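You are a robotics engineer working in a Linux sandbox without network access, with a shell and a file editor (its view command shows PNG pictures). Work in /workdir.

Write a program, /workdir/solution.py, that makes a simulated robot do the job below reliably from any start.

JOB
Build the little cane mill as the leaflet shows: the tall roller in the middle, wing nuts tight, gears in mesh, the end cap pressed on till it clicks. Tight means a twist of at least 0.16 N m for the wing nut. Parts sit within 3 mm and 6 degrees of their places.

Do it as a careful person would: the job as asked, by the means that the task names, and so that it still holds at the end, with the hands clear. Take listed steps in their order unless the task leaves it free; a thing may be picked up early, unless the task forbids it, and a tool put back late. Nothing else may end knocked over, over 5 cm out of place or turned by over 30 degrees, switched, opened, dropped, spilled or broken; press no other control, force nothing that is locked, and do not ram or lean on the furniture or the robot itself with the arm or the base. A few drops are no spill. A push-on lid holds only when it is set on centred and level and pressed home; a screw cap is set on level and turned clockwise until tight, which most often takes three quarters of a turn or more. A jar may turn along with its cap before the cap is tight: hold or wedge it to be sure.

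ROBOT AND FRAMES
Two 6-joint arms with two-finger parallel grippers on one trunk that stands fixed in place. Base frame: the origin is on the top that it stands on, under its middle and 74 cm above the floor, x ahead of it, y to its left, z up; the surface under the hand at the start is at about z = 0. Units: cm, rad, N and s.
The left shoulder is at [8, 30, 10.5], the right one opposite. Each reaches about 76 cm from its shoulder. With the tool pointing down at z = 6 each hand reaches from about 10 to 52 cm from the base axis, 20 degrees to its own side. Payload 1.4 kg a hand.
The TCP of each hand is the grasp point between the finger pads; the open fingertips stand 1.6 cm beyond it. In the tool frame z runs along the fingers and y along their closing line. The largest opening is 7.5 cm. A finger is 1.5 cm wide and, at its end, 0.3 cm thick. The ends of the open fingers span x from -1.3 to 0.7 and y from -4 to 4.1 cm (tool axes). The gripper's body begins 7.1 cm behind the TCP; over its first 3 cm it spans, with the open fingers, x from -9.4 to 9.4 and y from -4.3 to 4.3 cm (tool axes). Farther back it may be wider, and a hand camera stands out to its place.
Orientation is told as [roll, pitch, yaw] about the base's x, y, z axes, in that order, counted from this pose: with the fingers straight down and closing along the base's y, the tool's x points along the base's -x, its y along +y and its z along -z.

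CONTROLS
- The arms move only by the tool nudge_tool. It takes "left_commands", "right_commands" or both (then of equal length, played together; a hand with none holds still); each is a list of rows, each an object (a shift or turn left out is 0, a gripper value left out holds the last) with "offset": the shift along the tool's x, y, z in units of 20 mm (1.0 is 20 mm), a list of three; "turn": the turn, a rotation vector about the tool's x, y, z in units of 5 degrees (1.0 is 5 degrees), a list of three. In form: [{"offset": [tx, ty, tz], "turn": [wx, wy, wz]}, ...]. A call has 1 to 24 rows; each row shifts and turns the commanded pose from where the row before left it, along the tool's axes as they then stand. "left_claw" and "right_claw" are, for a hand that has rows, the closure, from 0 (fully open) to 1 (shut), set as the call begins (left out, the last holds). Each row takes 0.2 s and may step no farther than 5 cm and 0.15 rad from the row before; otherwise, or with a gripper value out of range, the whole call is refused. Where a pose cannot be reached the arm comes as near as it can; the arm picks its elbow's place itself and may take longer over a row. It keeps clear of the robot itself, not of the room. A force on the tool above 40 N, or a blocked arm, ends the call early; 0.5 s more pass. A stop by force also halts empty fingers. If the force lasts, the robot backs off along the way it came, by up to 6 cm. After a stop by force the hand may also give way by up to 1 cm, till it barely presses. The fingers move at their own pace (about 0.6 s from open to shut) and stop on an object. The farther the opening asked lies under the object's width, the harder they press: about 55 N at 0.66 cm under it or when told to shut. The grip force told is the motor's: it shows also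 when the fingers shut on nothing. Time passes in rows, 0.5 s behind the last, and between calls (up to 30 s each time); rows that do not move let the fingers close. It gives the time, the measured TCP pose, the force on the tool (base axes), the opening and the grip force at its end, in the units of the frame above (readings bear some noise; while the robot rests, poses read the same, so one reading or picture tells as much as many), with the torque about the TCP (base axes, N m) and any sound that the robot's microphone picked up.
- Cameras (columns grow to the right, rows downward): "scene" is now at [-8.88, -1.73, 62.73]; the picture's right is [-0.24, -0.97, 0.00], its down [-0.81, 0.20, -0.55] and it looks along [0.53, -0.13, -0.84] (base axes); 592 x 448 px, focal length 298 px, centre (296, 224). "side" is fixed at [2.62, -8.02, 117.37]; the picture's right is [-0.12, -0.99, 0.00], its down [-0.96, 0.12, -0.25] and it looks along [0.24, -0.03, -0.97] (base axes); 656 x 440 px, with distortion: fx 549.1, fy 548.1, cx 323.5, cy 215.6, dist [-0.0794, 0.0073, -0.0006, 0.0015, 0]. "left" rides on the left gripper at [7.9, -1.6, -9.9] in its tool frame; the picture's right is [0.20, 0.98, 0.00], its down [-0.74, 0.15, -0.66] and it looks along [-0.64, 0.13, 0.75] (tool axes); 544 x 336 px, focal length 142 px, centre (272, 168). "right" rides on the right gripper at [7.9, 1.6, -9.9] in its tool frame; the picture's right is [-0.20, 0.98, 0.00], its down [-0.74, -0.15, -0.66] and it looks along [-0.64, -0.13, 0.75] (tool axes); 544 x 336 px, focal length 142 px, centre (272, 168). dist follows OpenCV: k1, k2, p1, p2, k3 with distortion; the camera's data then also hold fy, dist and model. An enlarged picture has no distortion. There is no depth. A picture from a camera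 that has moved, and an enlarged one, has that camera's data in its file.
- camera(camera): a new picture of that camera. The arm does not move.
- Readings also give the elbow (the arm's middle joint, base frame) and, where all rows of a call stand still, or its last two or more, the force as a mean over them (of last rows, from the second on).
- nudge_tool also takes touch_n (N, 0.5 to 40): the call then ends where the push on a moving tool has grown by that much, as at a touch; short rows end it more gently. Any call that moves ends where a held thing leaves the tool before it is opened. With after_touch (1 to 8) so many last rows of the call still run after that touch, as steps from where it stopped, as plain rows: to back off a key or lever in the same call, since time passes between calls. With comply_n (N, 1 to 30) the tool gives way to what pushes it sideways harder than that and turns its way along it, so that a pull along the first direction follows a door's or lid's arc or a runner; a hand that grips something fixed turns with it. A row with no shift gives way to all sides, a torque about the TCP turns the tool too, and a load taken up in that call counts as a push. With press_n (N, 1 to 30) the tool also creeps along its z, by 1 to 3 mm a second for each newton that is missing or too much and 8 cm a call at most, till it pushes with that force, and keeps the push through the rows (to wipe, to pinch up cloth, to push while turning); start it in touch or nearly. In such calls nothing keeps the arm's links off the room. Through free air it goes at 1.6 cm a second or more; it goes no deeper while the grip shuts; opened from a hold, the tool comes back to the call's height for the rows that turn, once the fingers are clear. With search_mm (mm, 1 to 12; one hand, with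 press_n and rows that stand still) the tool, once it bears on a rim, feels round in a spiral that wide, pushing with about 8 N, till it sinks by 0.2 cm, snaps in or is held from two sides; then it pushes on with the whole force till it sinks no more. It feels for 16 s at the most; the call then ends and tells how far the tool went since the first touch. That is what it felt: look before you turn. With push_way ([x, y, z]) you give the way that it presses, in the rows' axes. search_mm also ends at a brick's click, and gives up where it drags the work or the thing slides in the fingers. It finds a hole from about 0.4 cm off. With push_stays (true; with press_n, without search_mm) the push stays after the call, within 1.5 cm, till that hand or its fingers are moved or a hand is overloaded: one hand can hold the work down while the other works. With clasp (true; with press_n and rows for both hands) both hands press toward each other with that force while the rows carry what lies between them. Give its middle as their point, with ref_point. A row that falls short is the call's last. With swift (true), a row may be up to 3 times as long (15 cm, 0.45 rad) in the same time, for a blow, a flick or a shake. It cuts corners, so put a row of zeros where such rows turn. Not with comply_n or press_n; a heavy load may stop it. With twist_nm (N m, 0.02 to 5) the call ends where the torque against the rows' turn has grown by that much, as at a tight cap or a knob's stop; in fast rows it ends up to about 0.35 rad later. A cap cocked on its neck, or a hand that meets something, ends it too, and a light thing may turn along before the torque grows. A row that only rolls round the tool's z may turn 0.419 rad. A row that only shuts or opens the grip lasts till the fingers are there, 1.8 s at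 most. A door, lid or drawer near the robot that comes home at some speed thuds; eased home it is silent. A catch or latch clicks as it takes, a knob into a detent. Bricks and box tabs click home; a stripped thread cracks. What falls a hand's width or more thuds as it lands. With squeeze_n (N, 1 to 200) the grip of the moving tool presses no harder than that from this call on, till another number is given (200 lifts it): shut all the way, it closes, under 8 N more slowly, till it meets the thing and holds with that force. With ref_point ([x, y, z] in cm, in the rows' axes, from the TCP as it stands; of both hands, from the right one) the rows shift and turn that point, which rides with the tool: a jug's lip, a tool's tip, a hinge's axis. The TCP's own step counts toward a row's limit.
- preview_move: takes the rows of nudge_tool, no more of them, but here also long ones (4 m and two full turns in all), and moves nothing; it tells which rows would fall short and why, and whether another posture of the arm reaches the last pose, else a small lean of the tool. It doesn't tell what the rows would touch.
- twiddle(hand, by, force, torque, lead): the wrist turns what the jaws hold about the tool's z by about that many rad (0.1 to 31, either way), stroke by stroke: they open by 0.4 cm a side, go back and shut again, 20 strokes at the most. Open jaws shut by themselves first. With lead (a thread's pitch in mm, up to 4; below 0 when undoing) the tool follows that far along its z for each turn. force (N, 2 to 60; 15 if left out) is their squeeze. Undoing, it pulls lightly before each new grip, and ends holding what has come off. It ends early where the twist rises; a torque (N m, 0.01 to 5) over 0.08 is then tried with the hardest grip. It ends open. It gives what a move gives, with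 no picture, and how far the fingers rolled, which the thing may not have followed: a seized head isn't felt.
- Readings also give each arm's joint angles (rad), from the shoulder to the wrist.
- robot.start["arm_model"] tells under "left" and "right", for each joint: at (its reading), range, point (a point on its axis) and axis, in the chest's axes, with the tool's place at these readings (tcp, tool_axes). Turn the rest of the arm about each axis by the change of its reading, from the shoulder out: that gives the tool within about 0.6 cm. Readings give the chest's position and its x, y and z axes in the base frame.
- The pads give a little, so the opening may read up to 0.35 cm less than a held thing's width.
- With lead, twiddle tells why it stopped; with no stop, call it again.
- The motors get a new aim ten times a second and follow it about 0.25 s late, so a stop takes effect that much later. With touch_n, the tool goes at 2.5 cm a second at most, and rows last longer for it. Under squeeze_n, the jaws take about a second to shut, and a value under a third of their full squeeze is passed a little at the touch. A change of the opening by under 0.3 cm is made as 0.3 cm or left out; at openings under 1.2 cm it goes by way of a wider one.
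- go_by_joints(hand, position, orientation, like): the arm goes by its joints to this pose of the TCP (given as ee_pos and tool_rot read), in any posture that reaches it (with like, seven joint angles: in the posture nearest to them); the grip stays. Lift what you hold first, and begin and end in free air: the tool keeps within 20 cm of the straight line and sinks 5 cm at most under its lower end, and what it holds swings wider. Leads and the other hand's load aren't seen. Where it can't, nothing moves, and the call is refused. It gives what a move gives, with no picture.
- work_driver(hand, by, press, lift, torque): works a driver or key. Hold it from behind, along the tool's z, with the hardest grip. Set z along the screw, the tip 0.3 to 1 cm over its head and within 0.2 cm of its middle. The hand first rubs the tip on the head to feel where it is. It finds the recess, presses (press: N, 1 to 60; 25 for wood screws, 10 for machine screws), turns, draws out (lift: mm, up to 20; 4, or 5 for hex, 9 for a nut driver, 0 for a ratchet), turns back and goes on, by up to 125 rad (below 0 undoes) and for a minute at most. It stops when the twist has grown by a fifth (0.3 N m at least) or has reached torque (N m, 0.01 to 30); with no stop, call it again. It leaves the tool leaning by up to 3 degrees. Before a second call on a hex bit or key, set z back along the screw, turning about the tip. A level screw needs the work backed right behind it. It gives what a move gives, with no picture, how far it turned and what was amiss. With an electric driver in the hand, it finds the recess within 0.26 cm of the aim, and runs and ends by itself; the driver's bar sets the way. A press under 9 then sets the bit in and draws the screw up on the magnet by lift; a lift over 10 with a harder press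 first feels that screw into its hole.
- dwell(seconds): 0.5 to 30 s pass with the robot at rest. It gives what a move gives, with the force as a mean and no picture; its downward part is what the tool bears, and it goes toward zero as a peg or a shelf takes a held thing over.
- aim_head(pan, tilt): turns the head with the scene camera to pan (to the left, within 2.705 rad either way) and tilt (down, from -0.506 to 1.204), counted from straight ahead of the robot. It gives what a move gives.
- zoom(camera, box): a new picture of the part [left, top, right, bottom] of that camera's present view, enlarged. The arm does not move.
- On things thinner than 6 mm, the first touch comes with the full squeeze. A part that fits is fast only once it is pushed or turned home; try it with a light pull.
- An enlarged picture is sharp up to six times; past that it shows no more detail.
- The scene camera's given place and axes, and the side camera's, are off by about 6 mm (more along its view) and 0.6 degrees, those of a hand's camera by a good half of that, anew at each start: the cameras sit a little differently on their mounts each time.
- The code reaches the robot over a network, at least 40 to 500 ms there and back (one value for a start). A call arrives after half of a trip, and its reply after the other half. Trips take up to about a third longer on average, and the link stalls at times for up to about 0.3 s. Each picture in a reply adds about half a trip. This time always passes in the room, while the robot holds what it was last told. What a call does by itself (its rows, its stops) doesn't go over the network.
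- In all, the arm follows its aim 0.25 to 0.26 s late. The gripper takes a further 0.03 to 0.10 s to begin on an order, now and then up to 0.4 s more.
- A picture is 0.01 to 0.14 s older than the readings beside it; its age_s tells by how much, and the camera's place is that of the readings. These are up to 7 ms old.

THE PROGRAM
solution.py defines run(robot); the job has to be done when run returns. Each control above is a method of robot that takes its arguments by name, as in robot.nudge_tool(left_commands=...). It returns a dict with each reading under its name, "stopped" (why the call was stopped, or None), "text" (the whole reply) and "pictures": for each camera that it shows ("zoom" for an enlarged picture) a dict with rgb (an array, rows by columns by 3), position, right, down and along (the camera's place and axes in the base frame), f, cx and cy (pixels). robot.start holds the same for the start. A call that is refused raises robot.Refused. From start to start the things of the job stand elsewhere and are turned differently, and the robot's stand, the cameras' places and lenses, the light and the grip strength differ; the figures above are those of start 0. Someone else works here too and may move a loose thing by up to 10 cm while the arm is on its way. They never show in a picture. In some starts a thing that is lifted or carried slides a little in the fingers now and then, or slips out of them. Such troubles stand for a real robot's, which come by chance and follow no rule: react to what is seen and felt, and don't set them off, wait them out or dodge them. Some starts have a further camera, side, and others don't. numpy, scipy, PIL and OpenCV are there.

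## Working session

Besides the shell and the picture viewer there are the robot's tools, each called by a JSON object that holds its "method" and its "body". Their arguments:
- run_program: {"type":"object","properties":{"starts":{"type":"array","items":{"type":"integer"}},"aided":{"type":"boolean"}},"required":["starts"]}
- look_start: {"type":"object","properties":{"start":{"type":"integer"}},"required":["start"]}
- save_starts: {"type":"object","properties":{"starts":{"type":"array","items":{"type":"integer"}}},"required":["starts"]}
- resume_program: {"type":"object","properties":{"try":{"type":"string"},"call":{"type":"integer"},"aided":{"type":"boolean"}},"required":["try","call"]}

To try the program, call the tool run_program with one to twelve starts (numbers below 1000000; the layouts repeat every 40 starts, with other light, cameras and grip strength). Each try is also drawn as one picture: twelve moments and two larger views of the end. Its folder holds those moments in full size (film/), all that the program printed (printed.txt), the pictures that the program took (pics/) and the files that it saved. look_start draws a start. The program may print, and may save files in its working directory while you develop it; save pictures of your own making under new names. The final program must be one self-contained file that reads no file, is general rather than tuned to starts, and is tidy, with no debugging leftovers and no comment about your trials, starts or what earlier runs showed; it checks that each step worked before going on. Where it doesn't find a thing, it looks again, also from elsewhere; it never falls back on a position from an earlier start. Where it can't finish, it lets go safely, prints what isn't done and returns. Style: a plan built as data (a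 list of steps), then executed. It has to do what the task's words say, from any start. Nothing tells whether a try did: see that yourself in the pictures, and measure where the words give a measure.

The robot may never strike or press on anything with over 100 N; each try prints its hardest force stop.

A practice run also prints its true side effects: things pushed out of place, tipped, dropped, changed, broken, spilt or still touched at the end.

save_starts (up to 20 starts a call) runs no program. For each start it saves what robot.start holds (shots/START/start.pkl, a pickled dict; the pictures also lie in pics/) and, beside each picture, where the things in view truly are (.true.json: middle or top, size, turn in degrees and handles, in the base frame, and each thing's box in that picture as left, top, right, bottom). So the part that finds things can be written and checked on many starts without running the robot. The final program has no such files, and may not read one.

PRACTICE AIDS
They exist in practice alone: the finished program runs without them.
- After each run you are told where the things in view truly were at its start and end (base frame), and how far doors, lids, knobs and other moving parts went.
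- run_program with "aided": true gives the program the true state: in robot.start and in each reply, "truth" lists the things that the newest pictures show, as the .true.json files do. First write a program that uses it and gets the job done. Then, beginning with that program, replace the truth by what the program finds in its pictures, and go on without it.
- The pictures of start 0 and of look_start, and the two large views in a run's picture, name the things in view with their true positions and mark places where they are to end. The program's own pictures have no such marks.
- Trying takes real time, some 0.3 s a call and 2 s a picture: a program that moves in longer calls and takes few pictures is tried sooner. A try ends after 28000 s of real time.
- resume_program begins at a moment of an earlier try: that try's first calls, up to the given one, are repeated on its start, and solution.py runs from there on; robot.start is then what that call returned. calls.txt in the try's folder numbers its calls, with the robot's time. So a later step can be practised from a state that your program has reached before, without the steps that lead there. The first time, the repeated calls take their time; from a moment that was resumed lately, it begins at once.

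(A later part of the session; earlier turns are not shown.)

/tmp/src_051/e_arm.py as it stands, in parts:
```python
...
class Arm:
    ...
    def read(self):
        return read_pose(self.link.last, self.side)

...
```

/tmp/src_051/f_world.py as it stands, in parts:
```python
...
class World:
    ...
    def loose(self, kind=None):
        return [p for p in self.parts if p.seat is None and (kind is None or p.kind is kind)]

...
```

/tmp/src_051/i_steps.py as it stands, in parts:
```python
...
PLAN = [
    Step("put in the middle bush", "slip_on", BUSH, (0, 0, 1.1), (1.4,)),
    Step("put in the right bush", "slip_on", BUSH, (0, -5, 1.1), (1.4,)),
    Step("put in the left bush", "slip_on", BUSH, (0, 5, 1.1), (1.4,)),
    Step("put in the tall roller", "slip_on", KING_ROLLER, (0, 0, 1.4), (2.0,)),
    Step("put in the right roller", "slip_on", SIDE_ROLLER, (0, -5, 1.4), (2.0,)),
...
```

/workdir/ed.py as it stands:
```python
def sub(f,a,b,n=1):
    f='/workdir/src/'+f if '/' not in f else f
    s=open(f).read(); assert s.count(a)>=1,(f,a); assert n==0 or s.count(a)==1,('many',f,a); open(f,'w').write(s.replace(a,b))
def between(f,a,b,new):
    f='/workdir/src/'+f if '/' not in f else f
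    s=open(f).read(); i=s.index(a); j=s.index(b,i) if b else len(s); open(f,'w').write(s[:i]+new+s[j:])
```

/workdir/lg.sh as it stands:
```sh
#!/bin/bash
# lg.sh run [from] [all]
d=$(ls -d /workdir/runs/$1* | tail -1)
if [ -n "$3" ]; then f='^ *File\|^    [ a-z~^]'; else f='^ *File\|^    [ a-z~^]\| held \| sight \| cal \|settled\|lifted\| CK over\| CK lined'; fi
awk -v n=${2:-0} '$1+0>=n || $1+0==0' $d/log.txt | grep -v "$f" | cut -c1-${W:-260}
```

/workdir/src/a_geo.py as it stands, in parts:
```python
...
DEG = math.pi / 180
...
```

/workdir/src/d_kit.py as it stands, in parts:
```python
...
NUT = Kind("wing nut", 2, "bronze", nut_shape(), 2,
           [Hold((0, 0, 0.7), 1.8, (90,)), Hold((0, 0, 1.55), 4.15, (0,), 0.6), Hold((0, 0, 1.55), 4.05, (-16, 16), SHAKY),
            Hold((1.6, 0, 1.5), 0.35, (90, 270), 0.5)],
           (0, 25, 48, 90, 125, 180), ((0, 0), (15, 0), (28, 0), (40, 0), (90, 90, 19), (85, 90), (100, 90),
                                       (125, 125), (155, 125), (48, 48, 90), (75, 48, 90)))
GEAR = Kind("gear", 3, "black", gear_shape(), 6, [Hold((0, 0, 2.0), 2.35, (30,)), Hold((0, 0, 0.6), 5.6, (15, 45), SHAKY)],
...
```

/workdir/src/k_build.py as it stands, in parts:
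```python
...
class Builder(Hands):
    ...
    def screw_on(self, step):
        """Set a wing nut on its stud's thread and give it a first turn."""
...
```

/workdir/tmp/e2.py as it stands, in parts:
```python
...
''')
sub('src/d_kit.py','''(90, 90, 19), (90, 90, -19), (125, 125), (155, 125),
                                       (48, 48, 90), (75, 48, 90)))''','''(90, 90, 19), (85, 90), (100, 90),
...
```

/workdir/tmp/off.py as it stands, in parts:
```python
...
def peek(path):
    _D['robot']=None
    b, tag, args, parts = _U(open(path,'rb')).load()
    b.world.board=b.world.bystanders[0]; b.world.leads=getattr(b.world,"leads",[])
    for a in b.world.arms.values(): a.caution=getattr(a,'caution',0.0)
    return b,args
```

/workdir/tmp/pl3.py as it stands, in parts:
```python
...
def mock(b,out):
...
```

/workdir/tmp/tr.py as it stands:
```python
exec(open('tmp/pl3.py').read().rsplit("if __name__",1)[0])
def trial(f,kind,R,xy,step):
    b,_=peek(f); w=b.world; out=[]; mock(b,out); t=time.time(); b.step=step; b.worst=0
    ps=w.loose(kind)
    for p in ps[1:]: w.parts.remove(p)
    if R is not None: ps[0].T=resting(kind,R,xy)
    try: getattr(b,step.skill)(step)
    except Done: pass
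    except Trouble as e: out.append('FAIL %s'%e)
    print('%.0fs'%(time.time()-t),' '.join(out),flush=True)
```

```bash
cd /workdir && export OMP_NUM_THREADS=1 OPENBLAS_NUM_THREADS=1; W=170 ./lg.sh 051_start234 600 | grep -v "stroke\|down\|off \|still\|mill 0" | awk '$1<830' | head -50; cat > tmp/w1.py <<'E'
exec(open('tmp/tr.py').read())
b,_=peek('runs/051_start234/ck/0609.pkl'); w=b.world
print([(p.middle,p.tilt/DEG) for p in w.loose(NUT)])
out=[]; mock(b,out); b.worst=0
for step in (PLAN[9],PLAN[11]):
    b.step=step
    try: b.screw_on(step)
    except Done: pass
    except Trouble as e: out.append('FAIL %s'%e)
print(' '.join(out))
E
python3 tmp/w1.py
```

```text
 600 1370   eased [-0.05 -0.03  0.03] 0.5
 602 1391 opened [ 0.05 -0.15  0.08] [0.45 0.11 0.1 ]
 606 1395 seen bridge [0.57 0.61] [0.57 0.69 0.58] [292, 441, 106] place [0.06 0.04 0.04] [ 0.03  1.09 -0.04] tool [ 0.06  0.08 -0.18] 0.2
 607 1397 TRUE [([27.5, -7.0, 11.8], -90.0, 0)]
 609 1398 CK step start the right wing nut
 609 1435 route start the right wing nut right 22.6 [-15.52 -35.02  -0.36] tilt 94 w 4.05 lean 12 [ 0.36 -1.26  1.24]
 620 1473 at grip None [-0.1  -0.07  0.38] open 5.37/5.40 [0.0, -0.1, 1.1]
 621 1475 gripped 1.54 of 4.05 55.3 [0.9, -1.7, 1.5]
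 623 1478 TROUBLE the grip on the wing nut missed 
 623 1478 CK step start the right wing nut
 655 1508    [-13.9 -35.6   0. ] wing nut score 0.55 worth 10.5 [-14.01 -35.59   0.08] 17
 655 1508 CK step start the right wing nut
 655 1531 route start the right wing nut right 8.1 [-14.01 -35.59   0.08] tilt 17 w 0.35 lean 6 [ 1.77 -0.    2.59]
 664 1559 at grip None [0.01 0.01 0.07] open 2.23/2.20 [-0.5, -0.2, 0.4]
 665 1560 gripped 0.29 of 0.35 55.5 [-0.4, 0.6, -0.4]
 680 1604 opened [0.05 0.03 0.03] [-0.07  0.45 -0.51]
 681 1607 route start the right wing nut right 2.0 [  2.   -34.     1.05] tilt 0 w 4.15 lean 20 [0.   0.46 2.13]
 691 1620 at grip None [ 0.02 -0.03  0.01] open 6.00/6.00 [-0.9, -0.6, 0.9]
 692 1626 gripped 4.09 of 4.15 54.8 [0.1, 0.5, -0.7]
 716 1702 opened [-0.09 -0.01  0.06] [-0.04 -0.11 -0.21]
 720 1706 seen wing nut [0.58 0.61] [0.58 0.64 0.  ] [449, 262, 0] place [-0.01 -0.   -0.09] [-0.93  0.09  1.39] tool [-0.06  0.02  0.06] 0.3
 721 1707 TRUE [([13.1, -20.5, 1.1], 54.0, 0), ([27.5, -17.8, 14.1], 106.0, 0)]
 723 1709 CK step tighten the right wing nut
 728 1715 seen wing nut [0.58 0.6 ] [0.58 0.   0.  ] [434, 0, 0] place [-0.   -0.04 -0.06] [-0.59 -0.37  0.15] tool [ 0.12 -0.07  0.02] 0.4
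 769 2160   stop stopped in row 11 (right hand): the torque grew by the amount asked; the commanded pose is now the measured one [-0.07, -0.11, -0.11] 391
 776 2178 seen wing nut [0.49 0.55] [0.49 0.56 0.  ] [395, 251, 0] place [-0.01 -0.01 -0.07] [-0.73 -0.12  0.27] tool [-0.04  0.13 -0.04] 0.4
 777 2179 TRUE [([13.1, -20.5, 1.1], 54.0, 0), ([27.5, -17.8, 13.3], 51.0, 0)]
 779 2181 CK step start the left wing nut
 779 2182 shove left [-14.39 -13.5   -0.22] [-0.  -3.3  0. ] lean 38 ['0.6']
 793 2220    [-14.39 -15.98  -0.21] wing nut score 0.56 worth 9.7 [-13.7  -15.37  -0.16] 1
 793 2222 route start the left wing nut left 4.2 [-13.7  -15.37  -0.16] tilt 1 w 0.35 lean 36 [0.79 0.   2.58]
 804 2235 at grip None [ 0.12 -0.    0.17] open 0.96/1.00 [-1.4, 2.7, -0.2]
 805 2241 gripped 0.29 of 0.35 54.6 [1.1, -4.3, 0.8]
 829 2325 opened [-0.02 -0.07  0.04] [ 0.12 -0.05  0.1 ]
[(array([-14.39, -13.5 ,  -0.22]), 1.6298813051872376), (array([-15.52, -35.02,  -0.36]), 93.52547144239956)]
SHOVE r [1.7 2.9 0. ] e0.7 0t of 4 SHOVE l [-0.  -3.3  0. ] e0.6 38b of 2 SHOVE r [0.  3.3 0. ] e-0.1 0t of 1 FAIL no shove FAIL no shove
```

```bash
cd /workdir && export OMP_NUM_THREADS=1 OPENBLAS_NUM_THREADS=1; python3 - <<'E'
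import sys; sys.path.insert(0,'/workdir')
from ed import *
sub('src/d_kit.py','''(90, 90, 19), (85, 90), (100, 90),
                                       (125, 125),''','''(90, 90, 19), (90, 90, -19), (85, 90),
                                       (100, 90), (125, 125),''')
E
python3 tmp/w1.py
```

```text
[(array([-14.39, -13.5 ,  -0.22]), 1.6298813051872376), (array([-15.52, -35.02,  -0.36]), 93.52547144239956)]
wing nut:r28.6 t94 w4.0 12t >15t[  3. -33.] wing nut:r15.0 t90 w4.0 25t >51b[-8. 20.] wing nut:r2.0 t0 w4.2 20b >20b SHOVE l [-0.  -3.3  0. ] e0.6 38b of 1 FAIL no shove
```

```bash
cd /workdir && python3 build.py dev exp/drops.py
```

```text
2968 lines
```

{"method": "run_program", "body": {"starts": [247,248,250,252,254,256,257,245], "aided": true}}

```text
start 247: the program ran to its end; ended at 412 s after 299 calls; force stops 2, the hardest at 47 N; side effects: mill roller1 is still touched; picture: runs/052_start247/film.png
truly, at the start (base frame, cm): bronze bush middle [41.3, 36.1, 2.4], turned 177.0 degrees; side roller middle [51.9, 39.2, 7.1], turned 34.0 degrees; iron gear middle [46.5, -22.0, 2.4], turned -90.0 degrees; bronze bush middle [17.4, 12.9, 1.2], turned 131.0 degrees; king roller middle [46.5, 18.0, 8.9], turned -90.0 degrees; iron gear middle [46.7, -36.5, 2.4], turned 18.0 degrees; bronze bush middle [31.7, 19.1, 2.4], turned -173.0 degrees; side roller middle [62.5, 22.8, 2.3], turned -92.0 degrees; iron gear middle [43.2, -47.5, 2.0], turned -171.0 degrees; spacer tube middle [27.0, 26.0, 5.0], turned -90.0 degrees; spacer tube middle [27.0, 18.0, 5.0], turned -90.0 degrees; bridge plate middle [47.5, -2.0, 2.5], turned -90.0 degrees; mill crank middle [37.4, -32.7, 4.7], turned 86.0 degrees; wing nut middle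 [29.6, -24.2, 2.3], turned 77.0 degrees; wing nut middle [20.4, -43.3, 2.3], turned 104.0 degrees; end cap middle [25.0, -40.6, 2.0], turned -122.0 degrees
truly, at the end (base frame, cm): bronze bush middle [32.6, -7.0, 3.5], turned 163.0 degrees; side roller middle [52.0, 39.1, 7.1], turned 34.0 degrees; iron gear middle [46.5, -22.0, 2.4], turned -90.0 degrees; bronze bush middle [32.6, -2.0, 3.5], turned 119.0 degrees; king roller middle [43.9, 37.9, 8.9], turned 88.0 degrees; iron gear middle [46.7, -36.5, 2.4], turned 18.0 degrees; bronze bush middle [32.6, 2.9, 3.5], turned 156.0 degrees; side roller middle [62.5, 22.8, 2.3], turned -92.0 degrees; iron gear middle [43.2, -47.5, 2.0], turned -171.0 degrees; spacer tube middle [27.1, 26.0, 5.0], turned -90.0 degrees; spacer tube middle [27.1, 18.0, 5.0], turned -90.0 degrees; bridge plate middle [47.5, -2.0, 2.5], turned -90.0 degrees; mill crank middle [37.4, -32.7, 4.7], turned 86.0 degrees; wing nut middle [29.6, -24.2, 2.3], turned 77.0 degrees; wing nut middle [20.4, -43.3, 2.3], turned 104.0 degrees; end cap middle [25.0, -40.6, 2.0], turned -123.0 degrees
not built

start 248: the program ran to its end; ended at 2874 s after 2292 calls; force stops 0; side effects: none; picture: runs/052_start248/film.png
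truly, at the start (base frame, cm): bronze bush middle [45.6, 33.6, 1.2], turned 20.0 degrees; side roller middle [52.7, 23.1, 7.1], turned -117.0 degrees; iron gear middle [44.1, -30.9, 2.4], turned -48.0 degrees; bronze bush middle [21.9, 15.3, 2.4], turned -156.0 degrees; king roller middle [46.5, 8.0, 8.9], turned -90.0 degrees; iron gear middle [46.5, -41.0, 2.4], turned -90.0 degrees; bronze bush middle [39.5, 21.1, 2.4], turned -91.0 degrees; side roller middle [47.6, 14.2, 7.1], turned -79.0 degrees; iron gear middle [44.0, -52.5, 2.4], turned -68.0 degrees; spacer tube middle [27.0, 16.0, 5.0], turned -90.0 degrees; spacer tube middle [27.0, 8.0, 5.0], turned -90.0 degrees; bridge plate middle [47.5, -12.0, 2.5], turned -90.0 degrees; mill crank middle [36.5, -40.7, 4.7], turned -90.0 degrees; wing nut middle [20.1, -36.8, 2.3], turned -156.0 degrees; wing nut middle [18.8, -49.3, 1.5], turned 5.0 degrees; end cap middle [30.8, -55.0, 2.0], turned -128.0 degrees
truly, at the end (base frame, cm): bronze bush middle [32.5, -7.0, 3.5], turned -121.0 degrees; side roller middle [32.6, -16.9, 8.5], turned -133.0 degrees; iron gear middle [32.6, -17.0, 13.5], turned -75.0 degrees; bronze bush middle [32.6, -17.0, 3.5], turned -157.0 degrees; king roller middle [32.6, -12.0, 10.2], turned -150.0 degrees; iron gear middle [32.6, -7.0, 13.5], turned -105.0 degrees; bronze bush middle [32.5, -12.0, 3.5], turned -142.0 degrees; side roller middle [32.5, -7.0, 8.5], turned -103.0 degrees; iron gear middle [32.6, -12.0, 13.5], turned -30.0 degrees; spacer tube middle [32.6, -22.8, 7.5], turned -132.0 degrees; spacer tube middle [32.6, -1.2, 7.5], turned -87.0 degrees; bridge plate middle [32.5, -12.0, 11.8], turned -90.0 degrees; mill crank middle [38.6, -8.5, 17.8], turned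 30.0 degrees; wing nut middle [32.5, -22.8, 13.3], turned -144.0 degrees; wing nut middle [32.5, -1.2, 13.3], turned 136.0 degrees; end cap middle [32.7, -11.9, 17.5], turned -36.0 degrees
built

start 250: the program ran to its end; ended at 2519 s after 1527 calls; force stops 0; side effects: none; picture: runs/052_start250/film.png
truly, at the start (base frame, cm): bronze bush middle [35.2, 31.6, 2.4], turned 25.0 degrees; side roller middle [44.7, 31.3, 7.1], turned -119.0 degrees; iron gear middle [46.5, -32.0, 2.4], turned -90.0 degrees; bronze bush middle [31.3, 23.2, 2.4], turned 146.0 degrees; king roller middle [46.5, 8.0, 8.9], turned -90.0 degrees; iron gear middle [44.4, -42.4, 2.4], turned 14.0 degrees; bronze bush middle [33.2, 5.1, 2.4], turned -42.0 degrees; side roller middle [57.0, 21.0, 2.8], turned 95.0 degrees; iron gear middle [48.3, -55.2, 2.4], turned -104.0 degrees; spacer tube middle [27.0, 16.0, 5.0], turned -90.0 degrees; spacer tube middle [27.0, 8.0, 5.0], turned -90.0 degrees; bridge plate middle [47.5, -12.0, 2.5], turned -90.0 degrees; mill crank middle [36.5, -40.7, 4.7], turned -90.0 degrees; wing nut middle [18.8, -16.9, 1.5], turned 0.0 degrees; wing nut middle [30.7, -53.1, 2.3], turned -135.0 degrees; end cap middle [22.5, -47.1, 2.0], turned 118.0 degrees
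truly, at the end (base frame, cm): bronze bush middle [32.5, -17.0, 3.5], turned -52.0 degrees; side roller middle [32.5, -17.0, 8.5], turned -73.0 degrees; iron gear middle [32.5, -11.9, 13.5], turned -30.0 degrees; bronze bush middle [32.5, -7.0, 3.5], turned 101.0 degrees; king roller middle [32.5, -11.9, 10.2], turned 147.0 degrees; iron gear middle [32.5, -16.9, 13.5], turned 45.0 degrees; bronze bush middle [32.5, -11.9, 3.5], turned -55.0 degrees; side roller middle [32.5, -7.0, 8.5], turned -8.0 degrees; iron gear middle [58.5, -41.4, 1.7], turned -28.0 degrees; spacer tube middle [32.6, -1.2, 7.5], turned -106.0 degrees; spacer tube middle [32.5, -22.8, 7.5], turned -132.0 degrees; bridge plate middle [32.6, -11.9, 11.8], turned -90.0 degrees; mill crank middle [36.5, -40.7, 4.7], turned -90.0 degrees; wing nut middle [32.5, -22.8, 13.3], turned 108.0 degrees; wing nut middle [32.5, -1.2, 13.3], turned 134.0 degrees; end cap middle [22.7, -47.2, 2.0], turned 120.0 degrees
not built

start 252: the program ran to its end; ended at 1772 s after 1309 calls; force stops 0; side effects: none; picture: runs/052_start252/film.png
truly, at the start (base frame, cm): bronze bush middle [42.2, 37.4, 2.4], turned 11.0 degrees; side roller middle [52.6, 51.5, 2.3], turned 0.0 degrees; iron gear middle [47.8, -23.1, 2.4], turned 115.0 degrees; bronze bush middle [22.5, 33.2, 2.4], turned 130.0 degrees; king roller middle [46.5, 18.0, 8.9], turned -90.0 degrees; iron gear middle [38.1, -42.7, 2.4], turned 34.0 degrees; bronze bush middle [32.1, 16.4, 2.4], turned -12.0 degrees; side roller middle [51.3, 29.0, 7.1], turned 48.0 degrees; iron gear middle [46.5, -40.0, 2.4], turned -90.0 degrees; spacer tube middle [27.0, 26.0, 5.0], turned -90.0 degrees; spacer tube middle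 [27.0, 18.0, 5.0], turned -90.0 degrees; bridge plate middle [47.5, -2.0, 2.5], turned -90.0 degrees; mill crank middle [35.2, -25.2, 4.7], turned -115.0 degrees; wing nut middle [18.6, -18.7, 1.3], turned 174.0 degrees; wing nut middle [24.4, -29.8, 2.3], turned -168.0 degrees; end cap middle [29.2, -40.0, 2.0], turned 165.0 degrees
truly, at the end (base frame, cm): bronze bush middle [32.6, -7.0, 3.5], turned -2.0 degrees; side roller middle [32.5, 3.1, 8.5], turned -166.0 degrees; iron gear middle [32.5, 3.1, 13.5], turned 136.0 degrees; bronze bush middle [32.5, 3.0, 3.5], turned 59.0 degrees; king roller middle [32.6, -1.9, 10.2], turned -89.0 degrees; iron gear middle [32.6, -1.9, 13.5], turned 90.0 degrees; bronze bush middle [32.5, -2.0, 3.5], turned -36.0 degrees; side roller middle [32.6, -7.0, 8.5], turned 47.0 degrees; iron gear middle [32.6, -7.0, 13.5], turned -75.0 degrees; spacer tube middle [32.6, 8.8, 7.5], turned -103.0 degrees; spacer tube middle [32.5, -12.7, 7.5], turned 0.0 degrees; bridge plate middle [32.6, -1.9, 11.8], turned -90.0 degrees; mill crank middle [38.6, 1.6, 17.8], turned 30.0 degrees; wing nut middle [32.5, -12.8, 13.3], turned 121.0 degrees; wing nut middle [32.5, 8.8, 13.3], turned 63.0 degrees; end cap middle [32.7, -1.8, 17.5], turned -114.0 degrees
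built

start 254: the program ran to its end; ended at 1264 s after 912 calls; force stops 1, the hardest at 40 N; side effects: none; picture: runs/052_start254/film.png
truly, at the start (base frame, cm): bronze bush middle [34.0, 29.5, 2.4], turned -46.0 degrees; side roller middle [57.0, 23.8, 2.8], turned -107.0 degrees; iron gear middle [42.9, -31.8, 2.4], turned 122.0 degrees; bronze bush middle [14.5, -8.8, 1.2], turned 40.0 degrees; king roller middle [46.5, 8.0, 8.9], turned -90.0 degrees; iron gear middle [46.5, -41.0, 2.4], turned -90.0 degrees; bronze bush middle [22.3, 14.6, 2.4], turned -172.0 degrees; side roller middle [50.9, 16.1, 7.1], turned 129.0 degrees; iron gear middle [43.6, -49.3, 2.4], turned 147.0 degrees; spacer tube middle [27.0, 16.0, 5.0], turned -90.0 degrees; spacer tube middle [27.0, 8.0, 5.0], turned -90.0 degrees; bridge plate middle [47.5, -12.0, 2.5], turned -90.0 degrees; mill crank middle [36.5, -40.7, 4.7], turned -90.0 degrees; wing nut middle [20.6, -36.8, 2.3], turned 70.0 degrees; wing nut middle [18.7, -44.0, 1.3], turned -38.0 degrees; end cap middle [30.2, -57.4, 0.8], turned -156.0 degrees
truly, at the end (base frame, cm): bronze bush middle [32.5, -12.0, 3.5], turned -105.0 degrees; side roller middle [32.5, -7.0, 8.5], turned -98.0 degrees; iron gear middle [42.9, -31.8, 2.4], turned 122.0 degrees; bronze bush middle [32.5, -7.0, 3.5], turned 90.0 degrees; king roller middle [32.5, -11.9, 10.2], turned 135.0 degrees; iron gear middle [46.5, -41.0, 2.4], turned -90.0 degrees; bronze bush middle [32.5, -17.0, 3.5], turned 143.0 degrees; side roller middle [32.4, -17.0, 8.5], turned 174.0 degrees; iron gear middle [43.6, -49.3, 2.4], turned 147.0 degrees; spacer tube middle [32.6, -1.2, 7.6], turned -105.0 degrees; spacer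 tube middle [32.5, -22.8, 7.6], turned -133.0 degrees; bridge plate middle [32.5, -12.0, 11.8], turned -90.0 degrees; mill crank middle [36.5, -40.7, 4.7], turned -90.0 degrees; wing nut middle [27.2, -33.4, 2.0], turned 61.0 degrees; wing nut middle [32.5, -22.8, 14.0], turned 44.0 degrees; end cap middle [30.2, -57.4, 0.8], turned -156.0 degrees
not built

start 256: the program ran to its end; ended at 2403 s after 1932 calls; force stops 0; side effects: none; picture: runs/052_start256/film.png
truly, at the start (base frame, cm): bronze bush middle [33.8, 39.4, 2.4], turned 153.0 degrees; side roller middle [35.0, 35.7, 3.5], turned 92.0 degrees; iron gear middle [43.5, -33.9, 2.4], turned 150.0 degrees; bronze bush middle [23.2, 33.9, 2.4], turned 19.0 degrees; king roller middle [63.2, 34.1, 2.3], turned 90.0 degrees; iron gear middle [32.6, -47.9, 1.9], turned 162.0 degrees; bronze bush middle [18.1, 1.9, 1.2], turned 109.0 degrees; side roller middle [53.7, 25.4, 5.9], turned -19.0 degrees; iron gear middle [44.8, -49.6, 1.2], turned 47.0 degrees; spacer tube middle [27.0, 26.0, 5.0], turned -90.0 degrees; spacer tube middle [27.0, 18.0, 5.0], turned -90.0 degrees; bridge plate middle [47.5, -2.0, 2.5], turned -90.0 degrees; mill crank middle [36.5, -30.7, 4.7], turned -90.0 degrees; wing nut middle [22.6, -19.5, 2.3], turned 149.0 degrees; wing nut middle [21.7, -43.2, 2.3], turned -65.0 degrees; end cap middle [28.0, -31.6, 2.0], turned -83.0 degrees
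truly, at the end (base frame, cm): bronze bush middle [32.6, 3.1, 3.5], turned -90.0 degrees; side roller middle [32.6, 3.2, 8.5], turned -128.0 degrees; iron gear middle [28.6, -47.3, 1.2], turned -80.0 degrees; bronze bush middle [32.6, -6.9, 3.5], turned -42.0 degrees; king roller middle [32.6, -1.9, 10.2], turned 27.0 degrees; iron gear middle [32.6, -6.9, 13.5], turned -104.0 degrees; bronze bush middle [32.6, -1.9, 3.5], turned 151.0 degrees; side roller middle [32.6, -6.9, 8.5], turned -106.0 degrees; iron gear middle [32.6, -1.9, 13.5], turned 89.0 degrees; spacer tube middle [32.6, -12.8, 7.5], turned -34.0 degrees; spacer tube middle [32.7, 8.9, 7.5], turned 88.0 degrees; bridge plate middle [32.6, -1.9, 11.8], turned -90.0 degrees; mill crank middle [36.5, -30.7, 4.7], turned -90.0 degrees; wing nut middle [32.5, -12.7, 13.3], turned 53.0 degrees; wing nut middle [32.6, 8.9, 13.3], turned -112.0 degrees; end cap middle [28.0, -31.6, 2.0], turned -83.0 degrees
not built

start 257: the program ran to its end; ended at 1779 s after 1457 calls; force stops 0; side effects: none; picture: runs/052_start257/film.png
truly, at the start (base frame, cm): bronze bush middle [37.8, 37.9, 1.2], turned 150.0 degrees; side roller middle [42.3, 39.7, 2.3], turned 157.0 degrees; iron gear middle [37.9, -35.4, 2.4], turned 2.0 degrees; bronze bush middle [34.7, 23.2, 2.4], turned -113.0 degrees; king roller middle [46.5, 8.0, 8.9], turned -90.0 degrees; iron gear middle [48.3, -59.7, 1.2], turned 51.0 degrees; bronze bush middle [32.4, 3.7, 2.4], turned 87.0 degrees; side roller middle [52.4, 8.7, 3.5], turned 32.0 degrees; iron gear middle [46.5, -50.0, 2.4], turned -90.0 degrees; spacer tube middle [27.0, 16.0, 5.0], turned -90.0 degrees; spacer tube middle [27.0, 8.0, 5.0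], turned -90.0 degrees; bridge plate middle [47.5, -12.0, 2.5], turned -90.0 degrees; mill crank middle [36.7, -53.6, 4.4], turned -70.0 degrees; wing nut middle [29.2, -35.7, 2.3], turned 119.0 degrees; wing nut middle [21.8, -52.0, 2.3], turned -32.0 degrees; end cap middle [23.8, -39.2, 2.0], turned 127.0 degrees
truly, at the end (base frame, cm): bronze bush middle [32.5, -6.9, 3.5], turned -156.0 degrees; side roller middle [32.5, -6.9, 8.5], turned 105.0 degrees; iron gear middle [32.6, -11.9, 13.5], turned 29.0 degrees; bronze bush middle [32.5, -16.9, 3.5], turned -22.0 degrees; king roller middle [32.6, -11.9, 10.2], turned 150.0 degrees; iron gear middle [32.6, -7.0, 13.5], turned 106.0 degrees; bronze bush middle [32.5, -12.0, 3.5], turned 50.0 degrees; side roller middle [32.5, -16.9, 8.5], turned -137.0 degrees; iron gear middle [32.5, -16.9, 13.5], turned -76.0 degrees; spacer tube middle [32.5, -1.1, 7.5], turned -88.0 degrees; spacer tube middle [32.5, -22.8, 7.5], turned -133.0 degrees; bridge plate middle [32.5, -11.9, 11.8], turned -90.0 degrees; mill crank middle [38.6, -8.4, 17.8], turned 30.0 degrees; wing nut middle [32.5, -1.2, 13.3], turned -46.0 degrees; wing nut middle [32.5, -22.8, 13.3], turned -53.0 degrees; end cap middle [32.7, -11.8, 17.5], turned 142.0 degrees
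built

start 245: the program ran to its end; ended at 1980 s after 1555 calls; force stops 1, the hardest at 55 N; side effects: none; picture: runs/052_start245/film.png
truly, at the start (base frame, cm): bronze bush middle [35.1, 28.0, 2.4], turned -100.0 degrees; side roller middle [51.7, 27.0, 7.1], turned -35.0 degrees; iron gear middle [48.0, -30.3, 2.4], turned -99.0 degrees; bronze bush middle [19.0, -5.6, 1.2], turned -169.0 degrees; king roller middle [46.5, 8.0, 8.9], turned -90.0 degrees; iron gear middle [45.7, -38.8, 2.4], turned -61.0 degrees; bronze bush middle [37.3, 19.2, 2.4], turned -107.0 degrees; side roller middle [57.2, 15.2, 2.8], turned 56.0 degrees; iron gear middle [43.8, -50.4, 2.4], turned 57.0 degrees; spacer tube middle [27.0, 16.0, 5.0], turned -90.0 degrees; spacer tube middle [27.0, 8.0, 5.0], turned -90.0 degrees; bridge plate middle [47.5, -12.0, 2.5], turned -90.0 degrees; mill crank middle [36.5, -40.7, 4.7], turned -90.0 degrees; wing nut middle [17.0, -12.4, 0.8], turned -75.0 degrees; wing nut middle [21.9, -40.7, 2.3], turned -124.0 degrees; end cap middle [16.6, -48.2, 0.8], turned 19.0 degrees
truly, at the end (base frame, cm): bronze bush middle [32.5, -7.0, 3.5], turned -146.0 degrees; side roller middle [32.5, -17.0, 8.5], turned 14.0 degrees; iron gear middle [32.5, -7.0, 13.5], turned -99.0 degrees; bronze bush middle [32.5, -12.0, 3.5], turned -133.0 degrees; king roller middle [32.5, -12.0, 10.2], turned 150.0 degrees; iron gear middle [32.5, -12.0, 13.5], turned 26.0 degrees; bronze bush middle [32.5, -17.0, 3.5], turned 163.0 degrees; side roller middle [32.5, -7.0, 8.5], turned 22.0 degrees; iron gear middle [32.6, -17.0, 13.5], turned 141.0 degrees; spacer tube middle [32.5, -1.3, 7.6], turned 136.0 degrees; spacer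 tube middle [32.5, -22.8, 7.6], turned -133.0 degrees; bridge plate middle [32.5, -12.0, 11.8], turned -90.0 degrees; mill crank middle [38.4, -8.5, 17.8], turned 30.0 degrees; wing nut middle [32.5, -1.2, 13.3], turned -44.0 degrees; wing nut middle [32.5, -22.8, 13.3], turned -147.0 degrees; end cap middle [32.5, -12.0, 17.5], turned -147.0 degrees
built
```

```bash
cd /workdir; for s in 247 248 250 252 254 256 257 245; do echo "== $s"; grep "TROUBLE\|INJECT\|LANDED\|GAVE\|shove" runs/052_start$s/log.txt | cut -c1-175 | awk '{k=$3$4$5$6$7$8; if (k!=p) print; p=k}' | head -24; done
```

```text
== 247
 250  647 TROUBLE the king roller in the hand can't be made out 
 282  991 TROUBLE the left arm fell short of its way (stopped in row 2 (left hand): the force on the tool passed its limit at 41 N (the readings are from after the stop); the 
 288 1020 TROUBLE the king roller in the hand can't be made out 
 288 1020 GAVE UP Traceback (most recent call last):
== 248
 486 1450 TROUBLE the king roller doesn't go in 
 656 1873 TROUBLE the right arm fell short of its way (None) 
 850 2342 INJECT spacer [ 2.04  9.36 16.54]
 854 2363 LANDED [([27.0, 16.0, 5.0], -90.0, 0), ([34.5, -2.6, 6.0], -105.0, 1)]
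 854 2363 TROUBLE practice drop 
1048 2681 TROUBLE the grip on the spacer missed 
1118 2770 TROUBLE the spacer is no longer where it was 
1410 3140 TROUBLE the grip on the spacer missed 
1443 3184 TROUBLE the spacer is no longer where it was 
1896 4933 INJECT gear [ 10.45 -10.9   14.18]
1900 4938 LANDED [([44.1, -30.9, 2.4], -48.0, 0), ([42.7, -22.8, 2.4], -79.0, 0), ([44.0, -52.5, 2.4], -68.0, 0)]
1900 4938 TROUBLE practice drop 
2114 5458 INJECT crank [  6.96 -21.58   9.35]
2118 5468 LANDED [([39.3, -40.0, 4.7], -92.0, 0)]
2118 5468 TROUBLE practice drop 
2203 5662 INJECT end cap [  8.72 -21.41  12.07]
2207 5668 LANDED [([41.2, -33.4, 2.0], -81.0, 0)]
2207 5668 TROUBLE practice drop 
== 250
 661 1824 INJECT bridge [11.7   0.9  10.34]
 665 1832 LANDED [([44.2, -11.3, 2.4], -93.0, 15)]
 665 1832 TROUBLE practice drop 
 716 1915 TROUBLE the bridge has shifted in the fingers 
 836 2259 INJECT wing nut [  4.36 -31.76  14.2 ]
 840 2265 LANDED [([18.8, -16.9, 1.5], 0.0, 48), ([45.8, -50.1, 2.0], -110.0, 125)]
 840 2265 TROUBLE practice drop 
 998 3181 INJECT gear [ 20.87 -31.56  14.75]
1002 3211 LANDED [([46.5, -32.0, 2.4], -90.0, 0), ([44.4, -42.4, 2.4], 14.0, 0), ([58.5, -41.4, 1.7], -28.0, 9)]
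1002 3211 TROUBLE practice drop 
1373 4546 TROUBLE no gear is in sight 
1455 4665 TROUBLE no gear is within reach 
1527 4758 GAVE UP Traceback (most recent call last):
    self.shove(parts)
  File "solution.py", line 2421, in shove
== 252
 299  707 INJECT side roller [12.34  9.45 15.06]
 303  716 LANDED [([52.6, 51.5, 2.3], 0.0, 90), ([32.5, -1.9, 10.2], -120.0, 0), ([39.5, 13.6, 3.5], 66.0, 90)]
 303  716 TROUBLE practice drop 
 657 1585 INJECT wing nut [ -4.03 -21.71   8.67]
 661 1591 LANDED [([18.6, -18.8, 1.3], 173.0, 28), ([26.9, -23.3, 2.1], -93.0, 90)]
 661 1591 TROUBLE practice drop 
1131 3573 INJECT crank [  5.92 -21.36   3.08]
1135 3578 LANDED [([37.1, -29.8, 4.7], -102.0, 0)]
1135 3578 TROUBLE practice drop 
1230 3829 INJECT end cap [  5.76 -25.9   10.29]
1234 3836 LANDED [([38.1, -28.6, 2.0], 169.0, 0)]
1234 3836 TROUBLE practice drop 
== 254
 668 1781 INJECT wing nut [ -8.08 -20.58   8.32]
 672 1787 LANDED [([27.2, -33.4, 2.0], 61.0, 125), ([18.7, -44.0, 1.3], -39.0, 25)]
 672 1787 TROUBLE practice drop 
 762 2018 TROUBLE the fingers missed the wing nut 
 823 2201 TROUBLE the right arm fell short of its way (None) 
 832 2212 TROUBLE the wing nut is no longer in its place 
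 860 2258 TROUBLE the fingers missed the wing nut 
 909 2336 GAVE UP Traceback (most recent call last):
== 256
 378  914 TROUBLE the side roller has shifted in the fingers 
 632 1606 TROUBLE the side roller doesn't go in 
 919 2275 INJECT spacer [-3.33 15.17 26.46]
 923 2280 LANDED [([27.0, 26.0, 5.0], -90.0, 0), ([36.8, 18.0, 2.1], 120.0, 90)]
 923 2280 TROUBLE practice drop 
1462 3823 INJECT gear [ 7.82 -8.72 16.89]
1466 3829 LANDED [([39.9, -11.2, 3.9], 171.0, 37), ([32.7, -47.9, 1.9], 162.0, 16), ([44.8, -49.6, 1.2], 47.0, 0)]
1466 3829 TROUBLE practice drop 
1726 4521 TROUBLE the gear is no longer where it was 
1764 4566 TROUBLE the grip on the gear missed 
1930 4983 GAVE UP Traceback (most recent call last):
== 257
 657 1520 INJECT bridge [ 7.32  0.79 15.62]
 661 1526 LANDED [([44.7, -11.3, 2.5], -88.0, 180)]
 661 1526 TROUBLE practice drop 
 773 1751 INJECT wing nut [  1.47 -15.99  14.33]
 777 1758 LANDED [([39.0, -28.0, 2.1], 4.0, 90), ([21.8, -52.0, 2.3], -32.0, 0)]
 777 1758 TROUBLE practice drop 
1111 3144 INJECT gear [  8.8  -23.07  17.42]
1115 3148 LANDED [([41.2, -35.2, 2.4], -3.0, 0), ([48.3, -59.7, 1.2], 51.0, 0), ([46.5, -50.0, 2.4], -90.0, 0)]
1115 3148 TROUBLE practice drop 
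1318 3512 INJECT crank [  6.5  -12.31  15.28]
1322 3520 LANDED [([45.6, -25.0, 5.8], -4.0, 9)]
1322 3520 TROUBLE practice drop 
== 245
 337  843 INJECT side roller [20.49 35.75  9.07]
 341  851 LANDED [([48.2, 21.6, 3.5], -88.0, 90), ([32.5, -12.0, 10.2], 134.0, 0), ([58.3, 19.3, 2.3], 78.0, 90)]
 341  851 TROUBLE practice drop 
 739 1750 INJECT wing nut [ -3.62 -25.01   8.12]
 743 1756 LANDED [([17.0, -12.4, 0.8], -75.0, 125), ([28.8, -37.2, 2.3], -123.0, 0)]
 743 1756 TROUBLE practice drop 
 880 2366 shove right [-15.42  -0.42  -0.56] [-1.65  2.86  0.  ] lean 20 ['0.6', '1.9', '1.9', '1.9', '1.8', '1.9', '1.4', '1.7', '1.2', '0.6']
1279 3741 INJECT crank [  7.59 -21.02  10.55]
1283 3754 LANDED [([39.8, -39.4, 4.7], -92.0, 0)]
1283 3754 TROUBLE practice drop 
1371 4011 INJECT end cap [ -9.97 -40.27  17.32]
1375 4017 LANDED [([12.5, -54.3, 0.8], -171.0, 180)]
1375 4017 TROUBLE practice drop 
1441 4213 TROUBLE the grip on the end cap missed 
```

```bash
cd /workdir && W=210 ./lg.sh 052_start247 240 all | tail -42
```

```text
 275  888 held king roller [0.24 0.18] [0.2  0.26 0.1  0.21] [161, 338, 75, 192] place [ 0.01  0.12 -0.22] [-5.45 -0.04  0.38] tool [-0.24  0.25 -0.07] 0.3
 275  888 TROUBLE the king roller in the hand can't be made out 
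 275  888 CK step put in the tall roller
 281  944 held king roller [0.22 0.16] [0.12 0.26 0.13 0.17] [136, 300, 60, 177] place [ 0.08  0.05 -0.07] [-6.7  -1.12  0.3 ] tool [0.11 0.28 0.22] 0.7
 281  945 held king roller [0.22 0.16] [0.14 0.26 0.13 0.17] [145, 290, 83, 206] place [ 0.09 -0.01  0.13] [-8.82 -0.23 -0.  ] tool [-0.21  0.29 -0.11] 0.9
 281  946 held king roller [0.24 0.2 ] [0.15 0.29 0.16 0.21] [150, 292, 70, 192] place [-0.09  0.11  0.55] [-7.61 -4.26  0.75] tool [-0.12  0.26  0.06] 0.9
 281  947 held king roller [0.21 0.15] [0.22 0.2  0.08 0.18] [163, 263, 52, 144] place [0.2  0.17 0.12] [-0.11  1.93  0.31] tool [0.07 0.29 0.26] 0.9
 281  947 held king roller [0.24 0.19] [0.18 0.28 0.22 0.18] [113, 171, 68, 166] place [-0.69  0.02 -0.17] [ 0.06 -2.15  0.31] tool [-0.2   0.25  0.1 ] 0.9
 281  948 held king roller [0.18 0.1 ] [0.12 0.2  0.03 0.12] [91, 225, 23, 123] place [ 0.14 -0.42  0.16] [  4.21 -12.81   0.19] tool [0.03 0.32 0.19] 0.8
 281  949 held king roller [0.15 0.13] [0.13 0.17 0.08 0.14] [227, 400, 17, 177] place [ 0.25 -0.11  0.38] [-5.85 -3.04  0.05] tool [0.21 0.27 0.35] 0.9
 281  950 held king roller [0.18 0.18] [0.09 0.21 0.14 0.18] [59, 206, 5, 109] place [-0.37 -0.09  0.17] [12.33 -4.58  0.31] tool [0.19 0.4  0.64] 0.8
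 281  950 held king roller [0.15 0.11] [0.09 0.18 0.   0.11] [183, 322, 0, 262] place [-0.04 -0.46 -0.05] [-3.55 -6.38 -0.66] tool [0.27 0.36 0.47] 0.8
 281  951 held king roller [0.22 0.16] [0.12 0.26 0.13 0.17] [136, 300, 60, 177] place [ 0.08  0.05 -0.07] [-6.7  -1.12  0.3 ] tool [0.11 0.28 0.22] 0.7
 281  951 TROUBLE the king roller in the hand can't be made out 
 281  951 CK step put in the tall roller
 282  991 TROUBLE the left arm fell short of its way (stopped in row 2 (left hand): the force on the tool passed its limit at 41 N (the readings are from after the stop); the commanded pose is now the measured 
 282  991 CK step put in the tall roller
 288 1015 held king roller [0.21 0.16] [0.15 0.24 0.07 0.19] [177, 357, 70, 196] place [-0.07 -0.23 -0.13] [-2.57 -2.21 -0.45] tool [-0.07  0.13  0.19] 0.4
 288 1015 held king roller [0.22 0.16] [0.14 0.26 0.09 0.18] [133, 295, 75, 213] place [-0.03 -0.27 -0.05] [-6.86 -3.65 -0.4 ] tool [-0.21  0.18  0.25] 0.5
 288 1016 held king roller [0.22 0.16] [0.17 0.25 0.13 0.18] [122, 285, 84, 204] place [ 0.19 -0.02 -0.44] [-10.13  -0.08  -0.05] tool [-0.33  0.28 -0.09] 0.8
 288 1017 held king roller [0.26 0.15] [0.22 0.29 0.12 0.16] [154, 272, 71, 147] place [ 0.38 -0.01 -0.11] [-7.05  3.74 -0.55] tool [ 0.13  0.01 -0.25] 1.1
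 288 1017 held king roller [0.22 0.16] [0.17 0.25 0.13 0.17] [122, 283, 84, 200] place [-0.51 -0.02 -0.66] [ 7.8  -0.06 -0.05] tool [-0.37  0.26 -0.03] 0.6
 288 1018 held king roller [0.23 0.14] [0.14 0.28 0.03 0.18] [140, 221, 54, 141] place [ 0.38  0.1  -0.18] [-17.24   3.9   -0.2 ] tool [-0.12  0.07  0.31] 0.5
 288 1018 held king roller [0.14 0.15] [0.08 0.17 0.12 0.17] [210, 310, 76, 180] place [-0.49  0.   -0.07] [ 9.55  0.43 -0.04] tool [ 0.12  0.17 -0.01] 1.1
 288 1019 held king roller [0.18 0.11] [0.09 0.2  0.05 0.13] [68, 299, 58, 153] place [-0.14 -0.18  0.33] [ 6.37 -1.71 -0.38] tool [-0.38  0.16 -0.07] 0.5
 288 1020 held king roller [0.11 0.12] [0.06 0.14 0.12 0.12] [157, 321, 47, 334] place [ 0.17 -0.64  0.22] [-8.2  -3.78 -1.55] tool [-0.27  0.07  0.08] 0.6
 288 1020 held king roller [0.21 0.16] [0.15 0.24 0.07 0.19] [177, 357, 70, 196] place [-0.07 -0.23 -0.13] [-2.57 -2.21 -0.45] tool [-0.07  0.13  0.19] 0.4
 288 1020 TROUBLE the king roller in the hand can't be made out 
 288 1020 GAVE UP Traceback (most recent call last):
<run_path>.Trouble: the king roller in the hand can't be made out

 294 1067 held king roller [0.19 0.16] [0.12 0.23 0.1  0.17] [136, 303, 78, 234] place [-0.03 -0.26 -0.02] [-5.31 -3.52 -0.38] tool [-0.31  0.31  0.27] 0.6
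 294 1067 held king roller [0.24 0.13] [0.14 0.29 0.08 0.14] [123, 286, 75, 234] place [-0.07 -0.23 -0.06] [-8.47 -4.73 -0.14] tool [-0.36  0.36  0.2 ] 0.8
 294 1068 held king roller [0.23 0.16] [0.16 0.26 0.1  0.19] [121, 282, 76, 194] place [ 0.18 -0.01 -0.4 ] [-10.15  -0.4    0.02] tool [-0.02  0.67  0.11] 1.3
 294 1068 held king roller [0.27 0.15] [0.23 0.3  0.17 0.14] [151, 261, 94, 208] place [ 0.42 -0.02 -0.19] [-6.58  4.11 -0.66] tool [-0.75  0.31  0.2 ] 0.7
 294 1069 held king roller [0.25 0.14] [0.18 0.29 0.28 0.08] [90, 170, 72, 178] place [-0.59  0.03 -0.66] [-0.19 -2.95  0.46] tool [-0.28  0.36 -0.43] 0.4
 294 1069 held king roller [0.27 0.1 ] [0.24 0.29 0.03 0.13] [149, 230, 84, 141] place [ 0.59  0.4  -0.34] [-18.63   9.25  -0.01] tool [-0.27  0.32  0.29] 0.8
 294 1070 held king roller [0.12 0.16] [0.07 0.14 0.21 0.14] [202, 314, 73, 202] place [-0.54 -0.03 -0.01] [ 7.58 -2.9   0.2 ] tool [-0.18  0.31  0.02] 1.2
 294 1071 held king roller [0.16 0.13] [0.1  0.17 0.12 0.13] [66, 273, 41, 153] place [-0.04 -0.01  0.1 ] [ 5.09  1.8  -0.24] tool [-0.48  0.31  0.32] 0.6
 294 1071 held king roller [0.13 0.13] [0.11 0.15 0.02 0.13] [191, 349, 9, 225] place [-0.02 -0.24  0.33] [ 0.99 -6.44  0.02] tool [0.48 0.25 0.22] 0.6
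 294 1072 held king roller [0.19 0.16] [0.12 0.23 0.1  0.17] [136, 303, 78, 234] place [-0.03 -0.26 -0.02] [-5.31 -3.52 -0.38] tool [-0.31  0.31  0.27] 0.6
 299 1140 END
```

```bash
cd /workdir && W=190 ./lg.sh 052_start247 215 all | awk '$1<=262' | head -40; ls runs/052_start247/dbg | tail -22 | tr '\n' ' '; grep -n "stopped\|heard" runs/052_start247/moves.txt | cut -c1-220 | tail
```

```text
 216  572 held bush [0.67 0.5 ] [0.67 0.67 0.43 0.  ] [265, 265, 129, 0] place [-0.  0. -0.] [-0.01 -0.06  0.  ] tool [-0.07 -0.08 -0.  ] 0.1
 216  572   off [-0.1  -0.09  0.32] [-0.17  0.04 -0.  ]
 223  581 held bush [0.67 0.5 ] [0.67 0.68 0.43 0.  ] [265, 265, 131, 0] place [ 0. -0. -0.] [-0.04  0.01 -0.  ] tool [-0.07 -0.08  0.  ] 0.2
 223  581   off [-0.05  0.06  0.34] [-0.07  0.04 -0.  ]
 223  581 CK lined
 224  584    down 0 [-0.06 -0.05  1.15] [-0.08 -0.02 -0.  ] [0.7, 0.6, 0.7] 
 225  588    down 0 [-0.08 -0.01  0.02] [-0.08 -0.02 -0.11] [0.2, -0.1, 2.6] 
 226  592    down 3 [-0.09 -0.   -0.02] [ 0.28  0.06 -0.07] [-1.8, 3.4, 4.5] 
 228  598 opened [-0.05 -0.1  -0.01] [ 0.11 -0.12  0.01]
 232  602 seen bush [0.64 0.54] [0.64 0.61 0.  ] [295, 207, 0] place [ 0.03 -0.05 -0.01] [-0.81 -0.3  -0.  ] tool [ 0.02  0.01 -0.02] 0.1
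 233  604 TRUE [([32.5, -7.0, 3.5], 163.0, 0), ([32.5, -2.0, 3.5], 119.0, 0), ([32.5, 3.0, 3.5], 156.0, 0)]
 235  605 mill 0.61 [450, 293] [ 0. -0. -0.] -0.02
 235  605 CK step put in the tall roller
 235  608 route put in the tall roller left 1.5 [14.06 19.98  7.54] tilt 0 w 4.65 lean 20 [0.   0.3  5.72]
 241  619 sight king roller [0.44 0.47 0.46] [328, 413, 347] part [0.02 0.06 0.02] tool [-0.03 -0.24  0.04]
 244  622 at grip None [-0.02 -0.01  0.06] open 6.35/6.40 [1.8, 1.0, -0.1]
 245  627 gripped 4.62 of 4.65 50.8 [0.0, 0.2, 0.2]
 246  635 lifted [-3.5, 0.1, -5.9] 4.62 [-0.05 -0.29  3.57] [-0.05 -0.4   0.23 -0.18  1.04  0.03]
 250  645 held king roller [0.24 0.  ] [0.24 0.19 0.13] [291, 385, 274] place [ 0.09 -0.18 -0.04] [-7.68 -2.79 -0.22] tool [ 0.1  -0.08  0.02] 0.2
 250  645 held king roller [0.24 0.  ] [0.24 0.19 0.15] [292, 386, 271] place [ 0.21 -0.18 -0.28] [-7.47 -3.06 -0.12] tool [ 0.04 -0.03 -0.02] 0.9
 250  645 held king roller [0.21 0.  ] [0.21 0.17 0.13] [292, 377, 261] place [-0.18  0.13  0.79] [-9.62  0.04  0.41] tool [ 0.14  0.13 -0.01] 0.2
 250  645 held king roller [0.25 0.  ] [0.25 0.16 0.24] [259, 322, 236] place [ 0.28  0.15 -0.3 ] [-10.08   4.27  -0.14] tool [-0.2  -0.03 -0.29] 0.3
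 250  646 held king roller [0.22 0.  ] [0.22 0.18 0.11] [176, 387, 290] place [-0.68  0.03 -0.13] [ 2.54 -3.63  0.5 ] tool [-0.06 -0.06  0.02] 0.6
 250  646 held king roller [0.19 0.  ] [0.19 0.13 0.12] [215, 221, 133] place [ 0.1  -0.52  0.03] [-0.96 -3.85 -1.19] tool [-0.08  0.05 -0.13] 0.2
 250  646 held king roller [0.16 0.  ] [0.16 0.08 0.11] [377, 394, 305] place [-0.36  0.21 -0.37] [2.92 2.67 0.33] tool [-0.19  0.07 -0.1 ] 0.3
 250  646 held king roller [0.18 0.  ] [0.18 0.08 0.14] [287, 183, 123] place [0.   0.26 0.09] [ 5.38  8.79 -0.3 ] tool [0.15 0.01 0.03] 0.4
 250  646 held king roller [0.14 0.  ] [0.14 0.08 0.11] [336, 415, 344] place [-0.02  0.21  0.19] [4.47 3.49 0.23] tool [-0.05  0.15 -0.3 ] 0.5
 250  647 held king roller [0.24 0.  ] [0.24 0.19 0.13] [291, 385, 274] place [ 0.09 -0.18 -0.04] [-7.68 -2.79 -0.22] tool [ 0.1  -0.08  0.02] 0.2
 250  647 TROUBLE the king roller in the hand can't be made out 
 250  647 CK step put in the tall roller
 257  697 held king roller [0.2  0.11] [0.23 0.19 0.06 0.13] [185, 360, 65, 149] place [-0.08  0.21 -0.13] [-1.26  3.24  0.24] tool [-0.05 -0.08 -0.04] 0.1
 257  698 held king roller [0.2  0.17] [0.16 0.22 0.19 0.16] [152, 298, 63, 146] place [0.1  0.22 0.22] [-7.88  2.46  0.42] tool [ 0.23 -0.08  0.13] 0.2
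 257  698 held king roller [0.2  0.18] [0.15 0.23 0.2  0.16] [153, 303, 64, 148] place [0.1  0.22 0.13] [-7.64  2.59  0.4 ] tool [ 0.28 -0.04  0.04] 0.4
 257  699 held king roller [0.22 0.14] [0.22 0.22 0.07 0.16] [172, 271, 43, 129] place [0.2  0.17 0.23] [-0.83  1.47  0.37] tool [ 0.01 -0.09 -0.11] 0.3
 257  699 held king roller [0.17 0.23] [0.13 0.2  0.23 0.23] [147, 276, 84, 175] place [-0.58  0.11  0.02] [-1.55  4.78 -0.15] tool [-0.02  0.17 -0.07] 0.7
 257  700 held king roller [0.22 0.16] [0.12 0.26 0.07 0.19] [72, 193, 22, 95] place [-0.56 -0.34  0.01] [ 8.28 -6.23 -0.2 ] tool [-0.05  0.09  0.23] 0.6
 257  700 held king roller [0.16 0.14] [0.11 0.19 0.26 0.13] [204, 396, 14, 145] place [0.5  0.21 0.11] [-2.2   1.27  0.5 ] tool [ 0.19 -0.08  0.2 ] 0.1
 257  701 held king roller [0.2  0.17] [0.08 0.23 0.15 0.17] [63, 275, 22, 124] place [-0.62 -0.1   0.22] [ 5.45 -2.11 -0.03] tool [0.16 0.12 0.12] 0.5
 257  702 held king roller [0.15 0.12] [0.11 0.17 0.1  0.12] [186, 365, 36, 164] place [-0.08  0.3   0.15] [ 0.48 10.08 -0.26] tool [ 0.14 -0.03  0.05] 0.2
 257  702 held king roller [0.2  0.11] [0.23 0.19 0.06 0.13] [185, 360, 65, 149] place [-0.08  0.21 -0.13] [-1.26  3.24  0.24] tool [-0.05 -0.08 -0.04] 0.1
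0149_sight.jpg 0160_held.jpg 0165_held.jpg 0169_held.jpg 0175_held.jpg 0184_held.jpg 0192_sight.jpg 0201_held.jpg 0205_held.jpg 0209_held.jpg 0216_held.jpg 0223_held.jpg 0232_held.jpg 0241_sight.jpg 0250_held.jpg 0257_held.jpg 0263_held.jpg 0269_held.jpg 0275_held.jpg 0281_held.jpg 0288_held.jpg 0294_held.jpg 102:265 nudge_tool {'left_commands': 1} | stops so far: 1, the hardest at 47 N / stopped in row 1 (left hand): the force on the tool passed its limit at 47 N (the readings are from after the stop); the commanded pose is 
107:282 nudge_tool {'left_commands': 2} | stops so far: 2, the hardest at 47 N / stopped in row 2 (left hand): the force on the tool passed its limit at 41 N (the readings are from after the stop); the commanded pose is 
112:295 nudge_tool {'left_commands': 18, 'touch_n': 8} | stops so far: 2, the hardest at 47 N / stopped in row 2 (left hand): the force on the tool changed by as much as was asked; the commanded pose now lies on the row'
```

```bash
cd /workdir && python3 - <<'E'
import cv2,numpy as np
d='runs/052_start247/dbg/'
ims=[cv2.imread(d+n) for n in ('0241_sight.jpg','0250_held.jpg')]
w=max(i.shape[1] for i in ims); cv2.imwrite('tmp/v.jpg',np.vstack([cv2.copyMakeBorder(i,0,0,0,w-i.shape[1],0) for i in ims]))
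E
```

```text
(no output)
```

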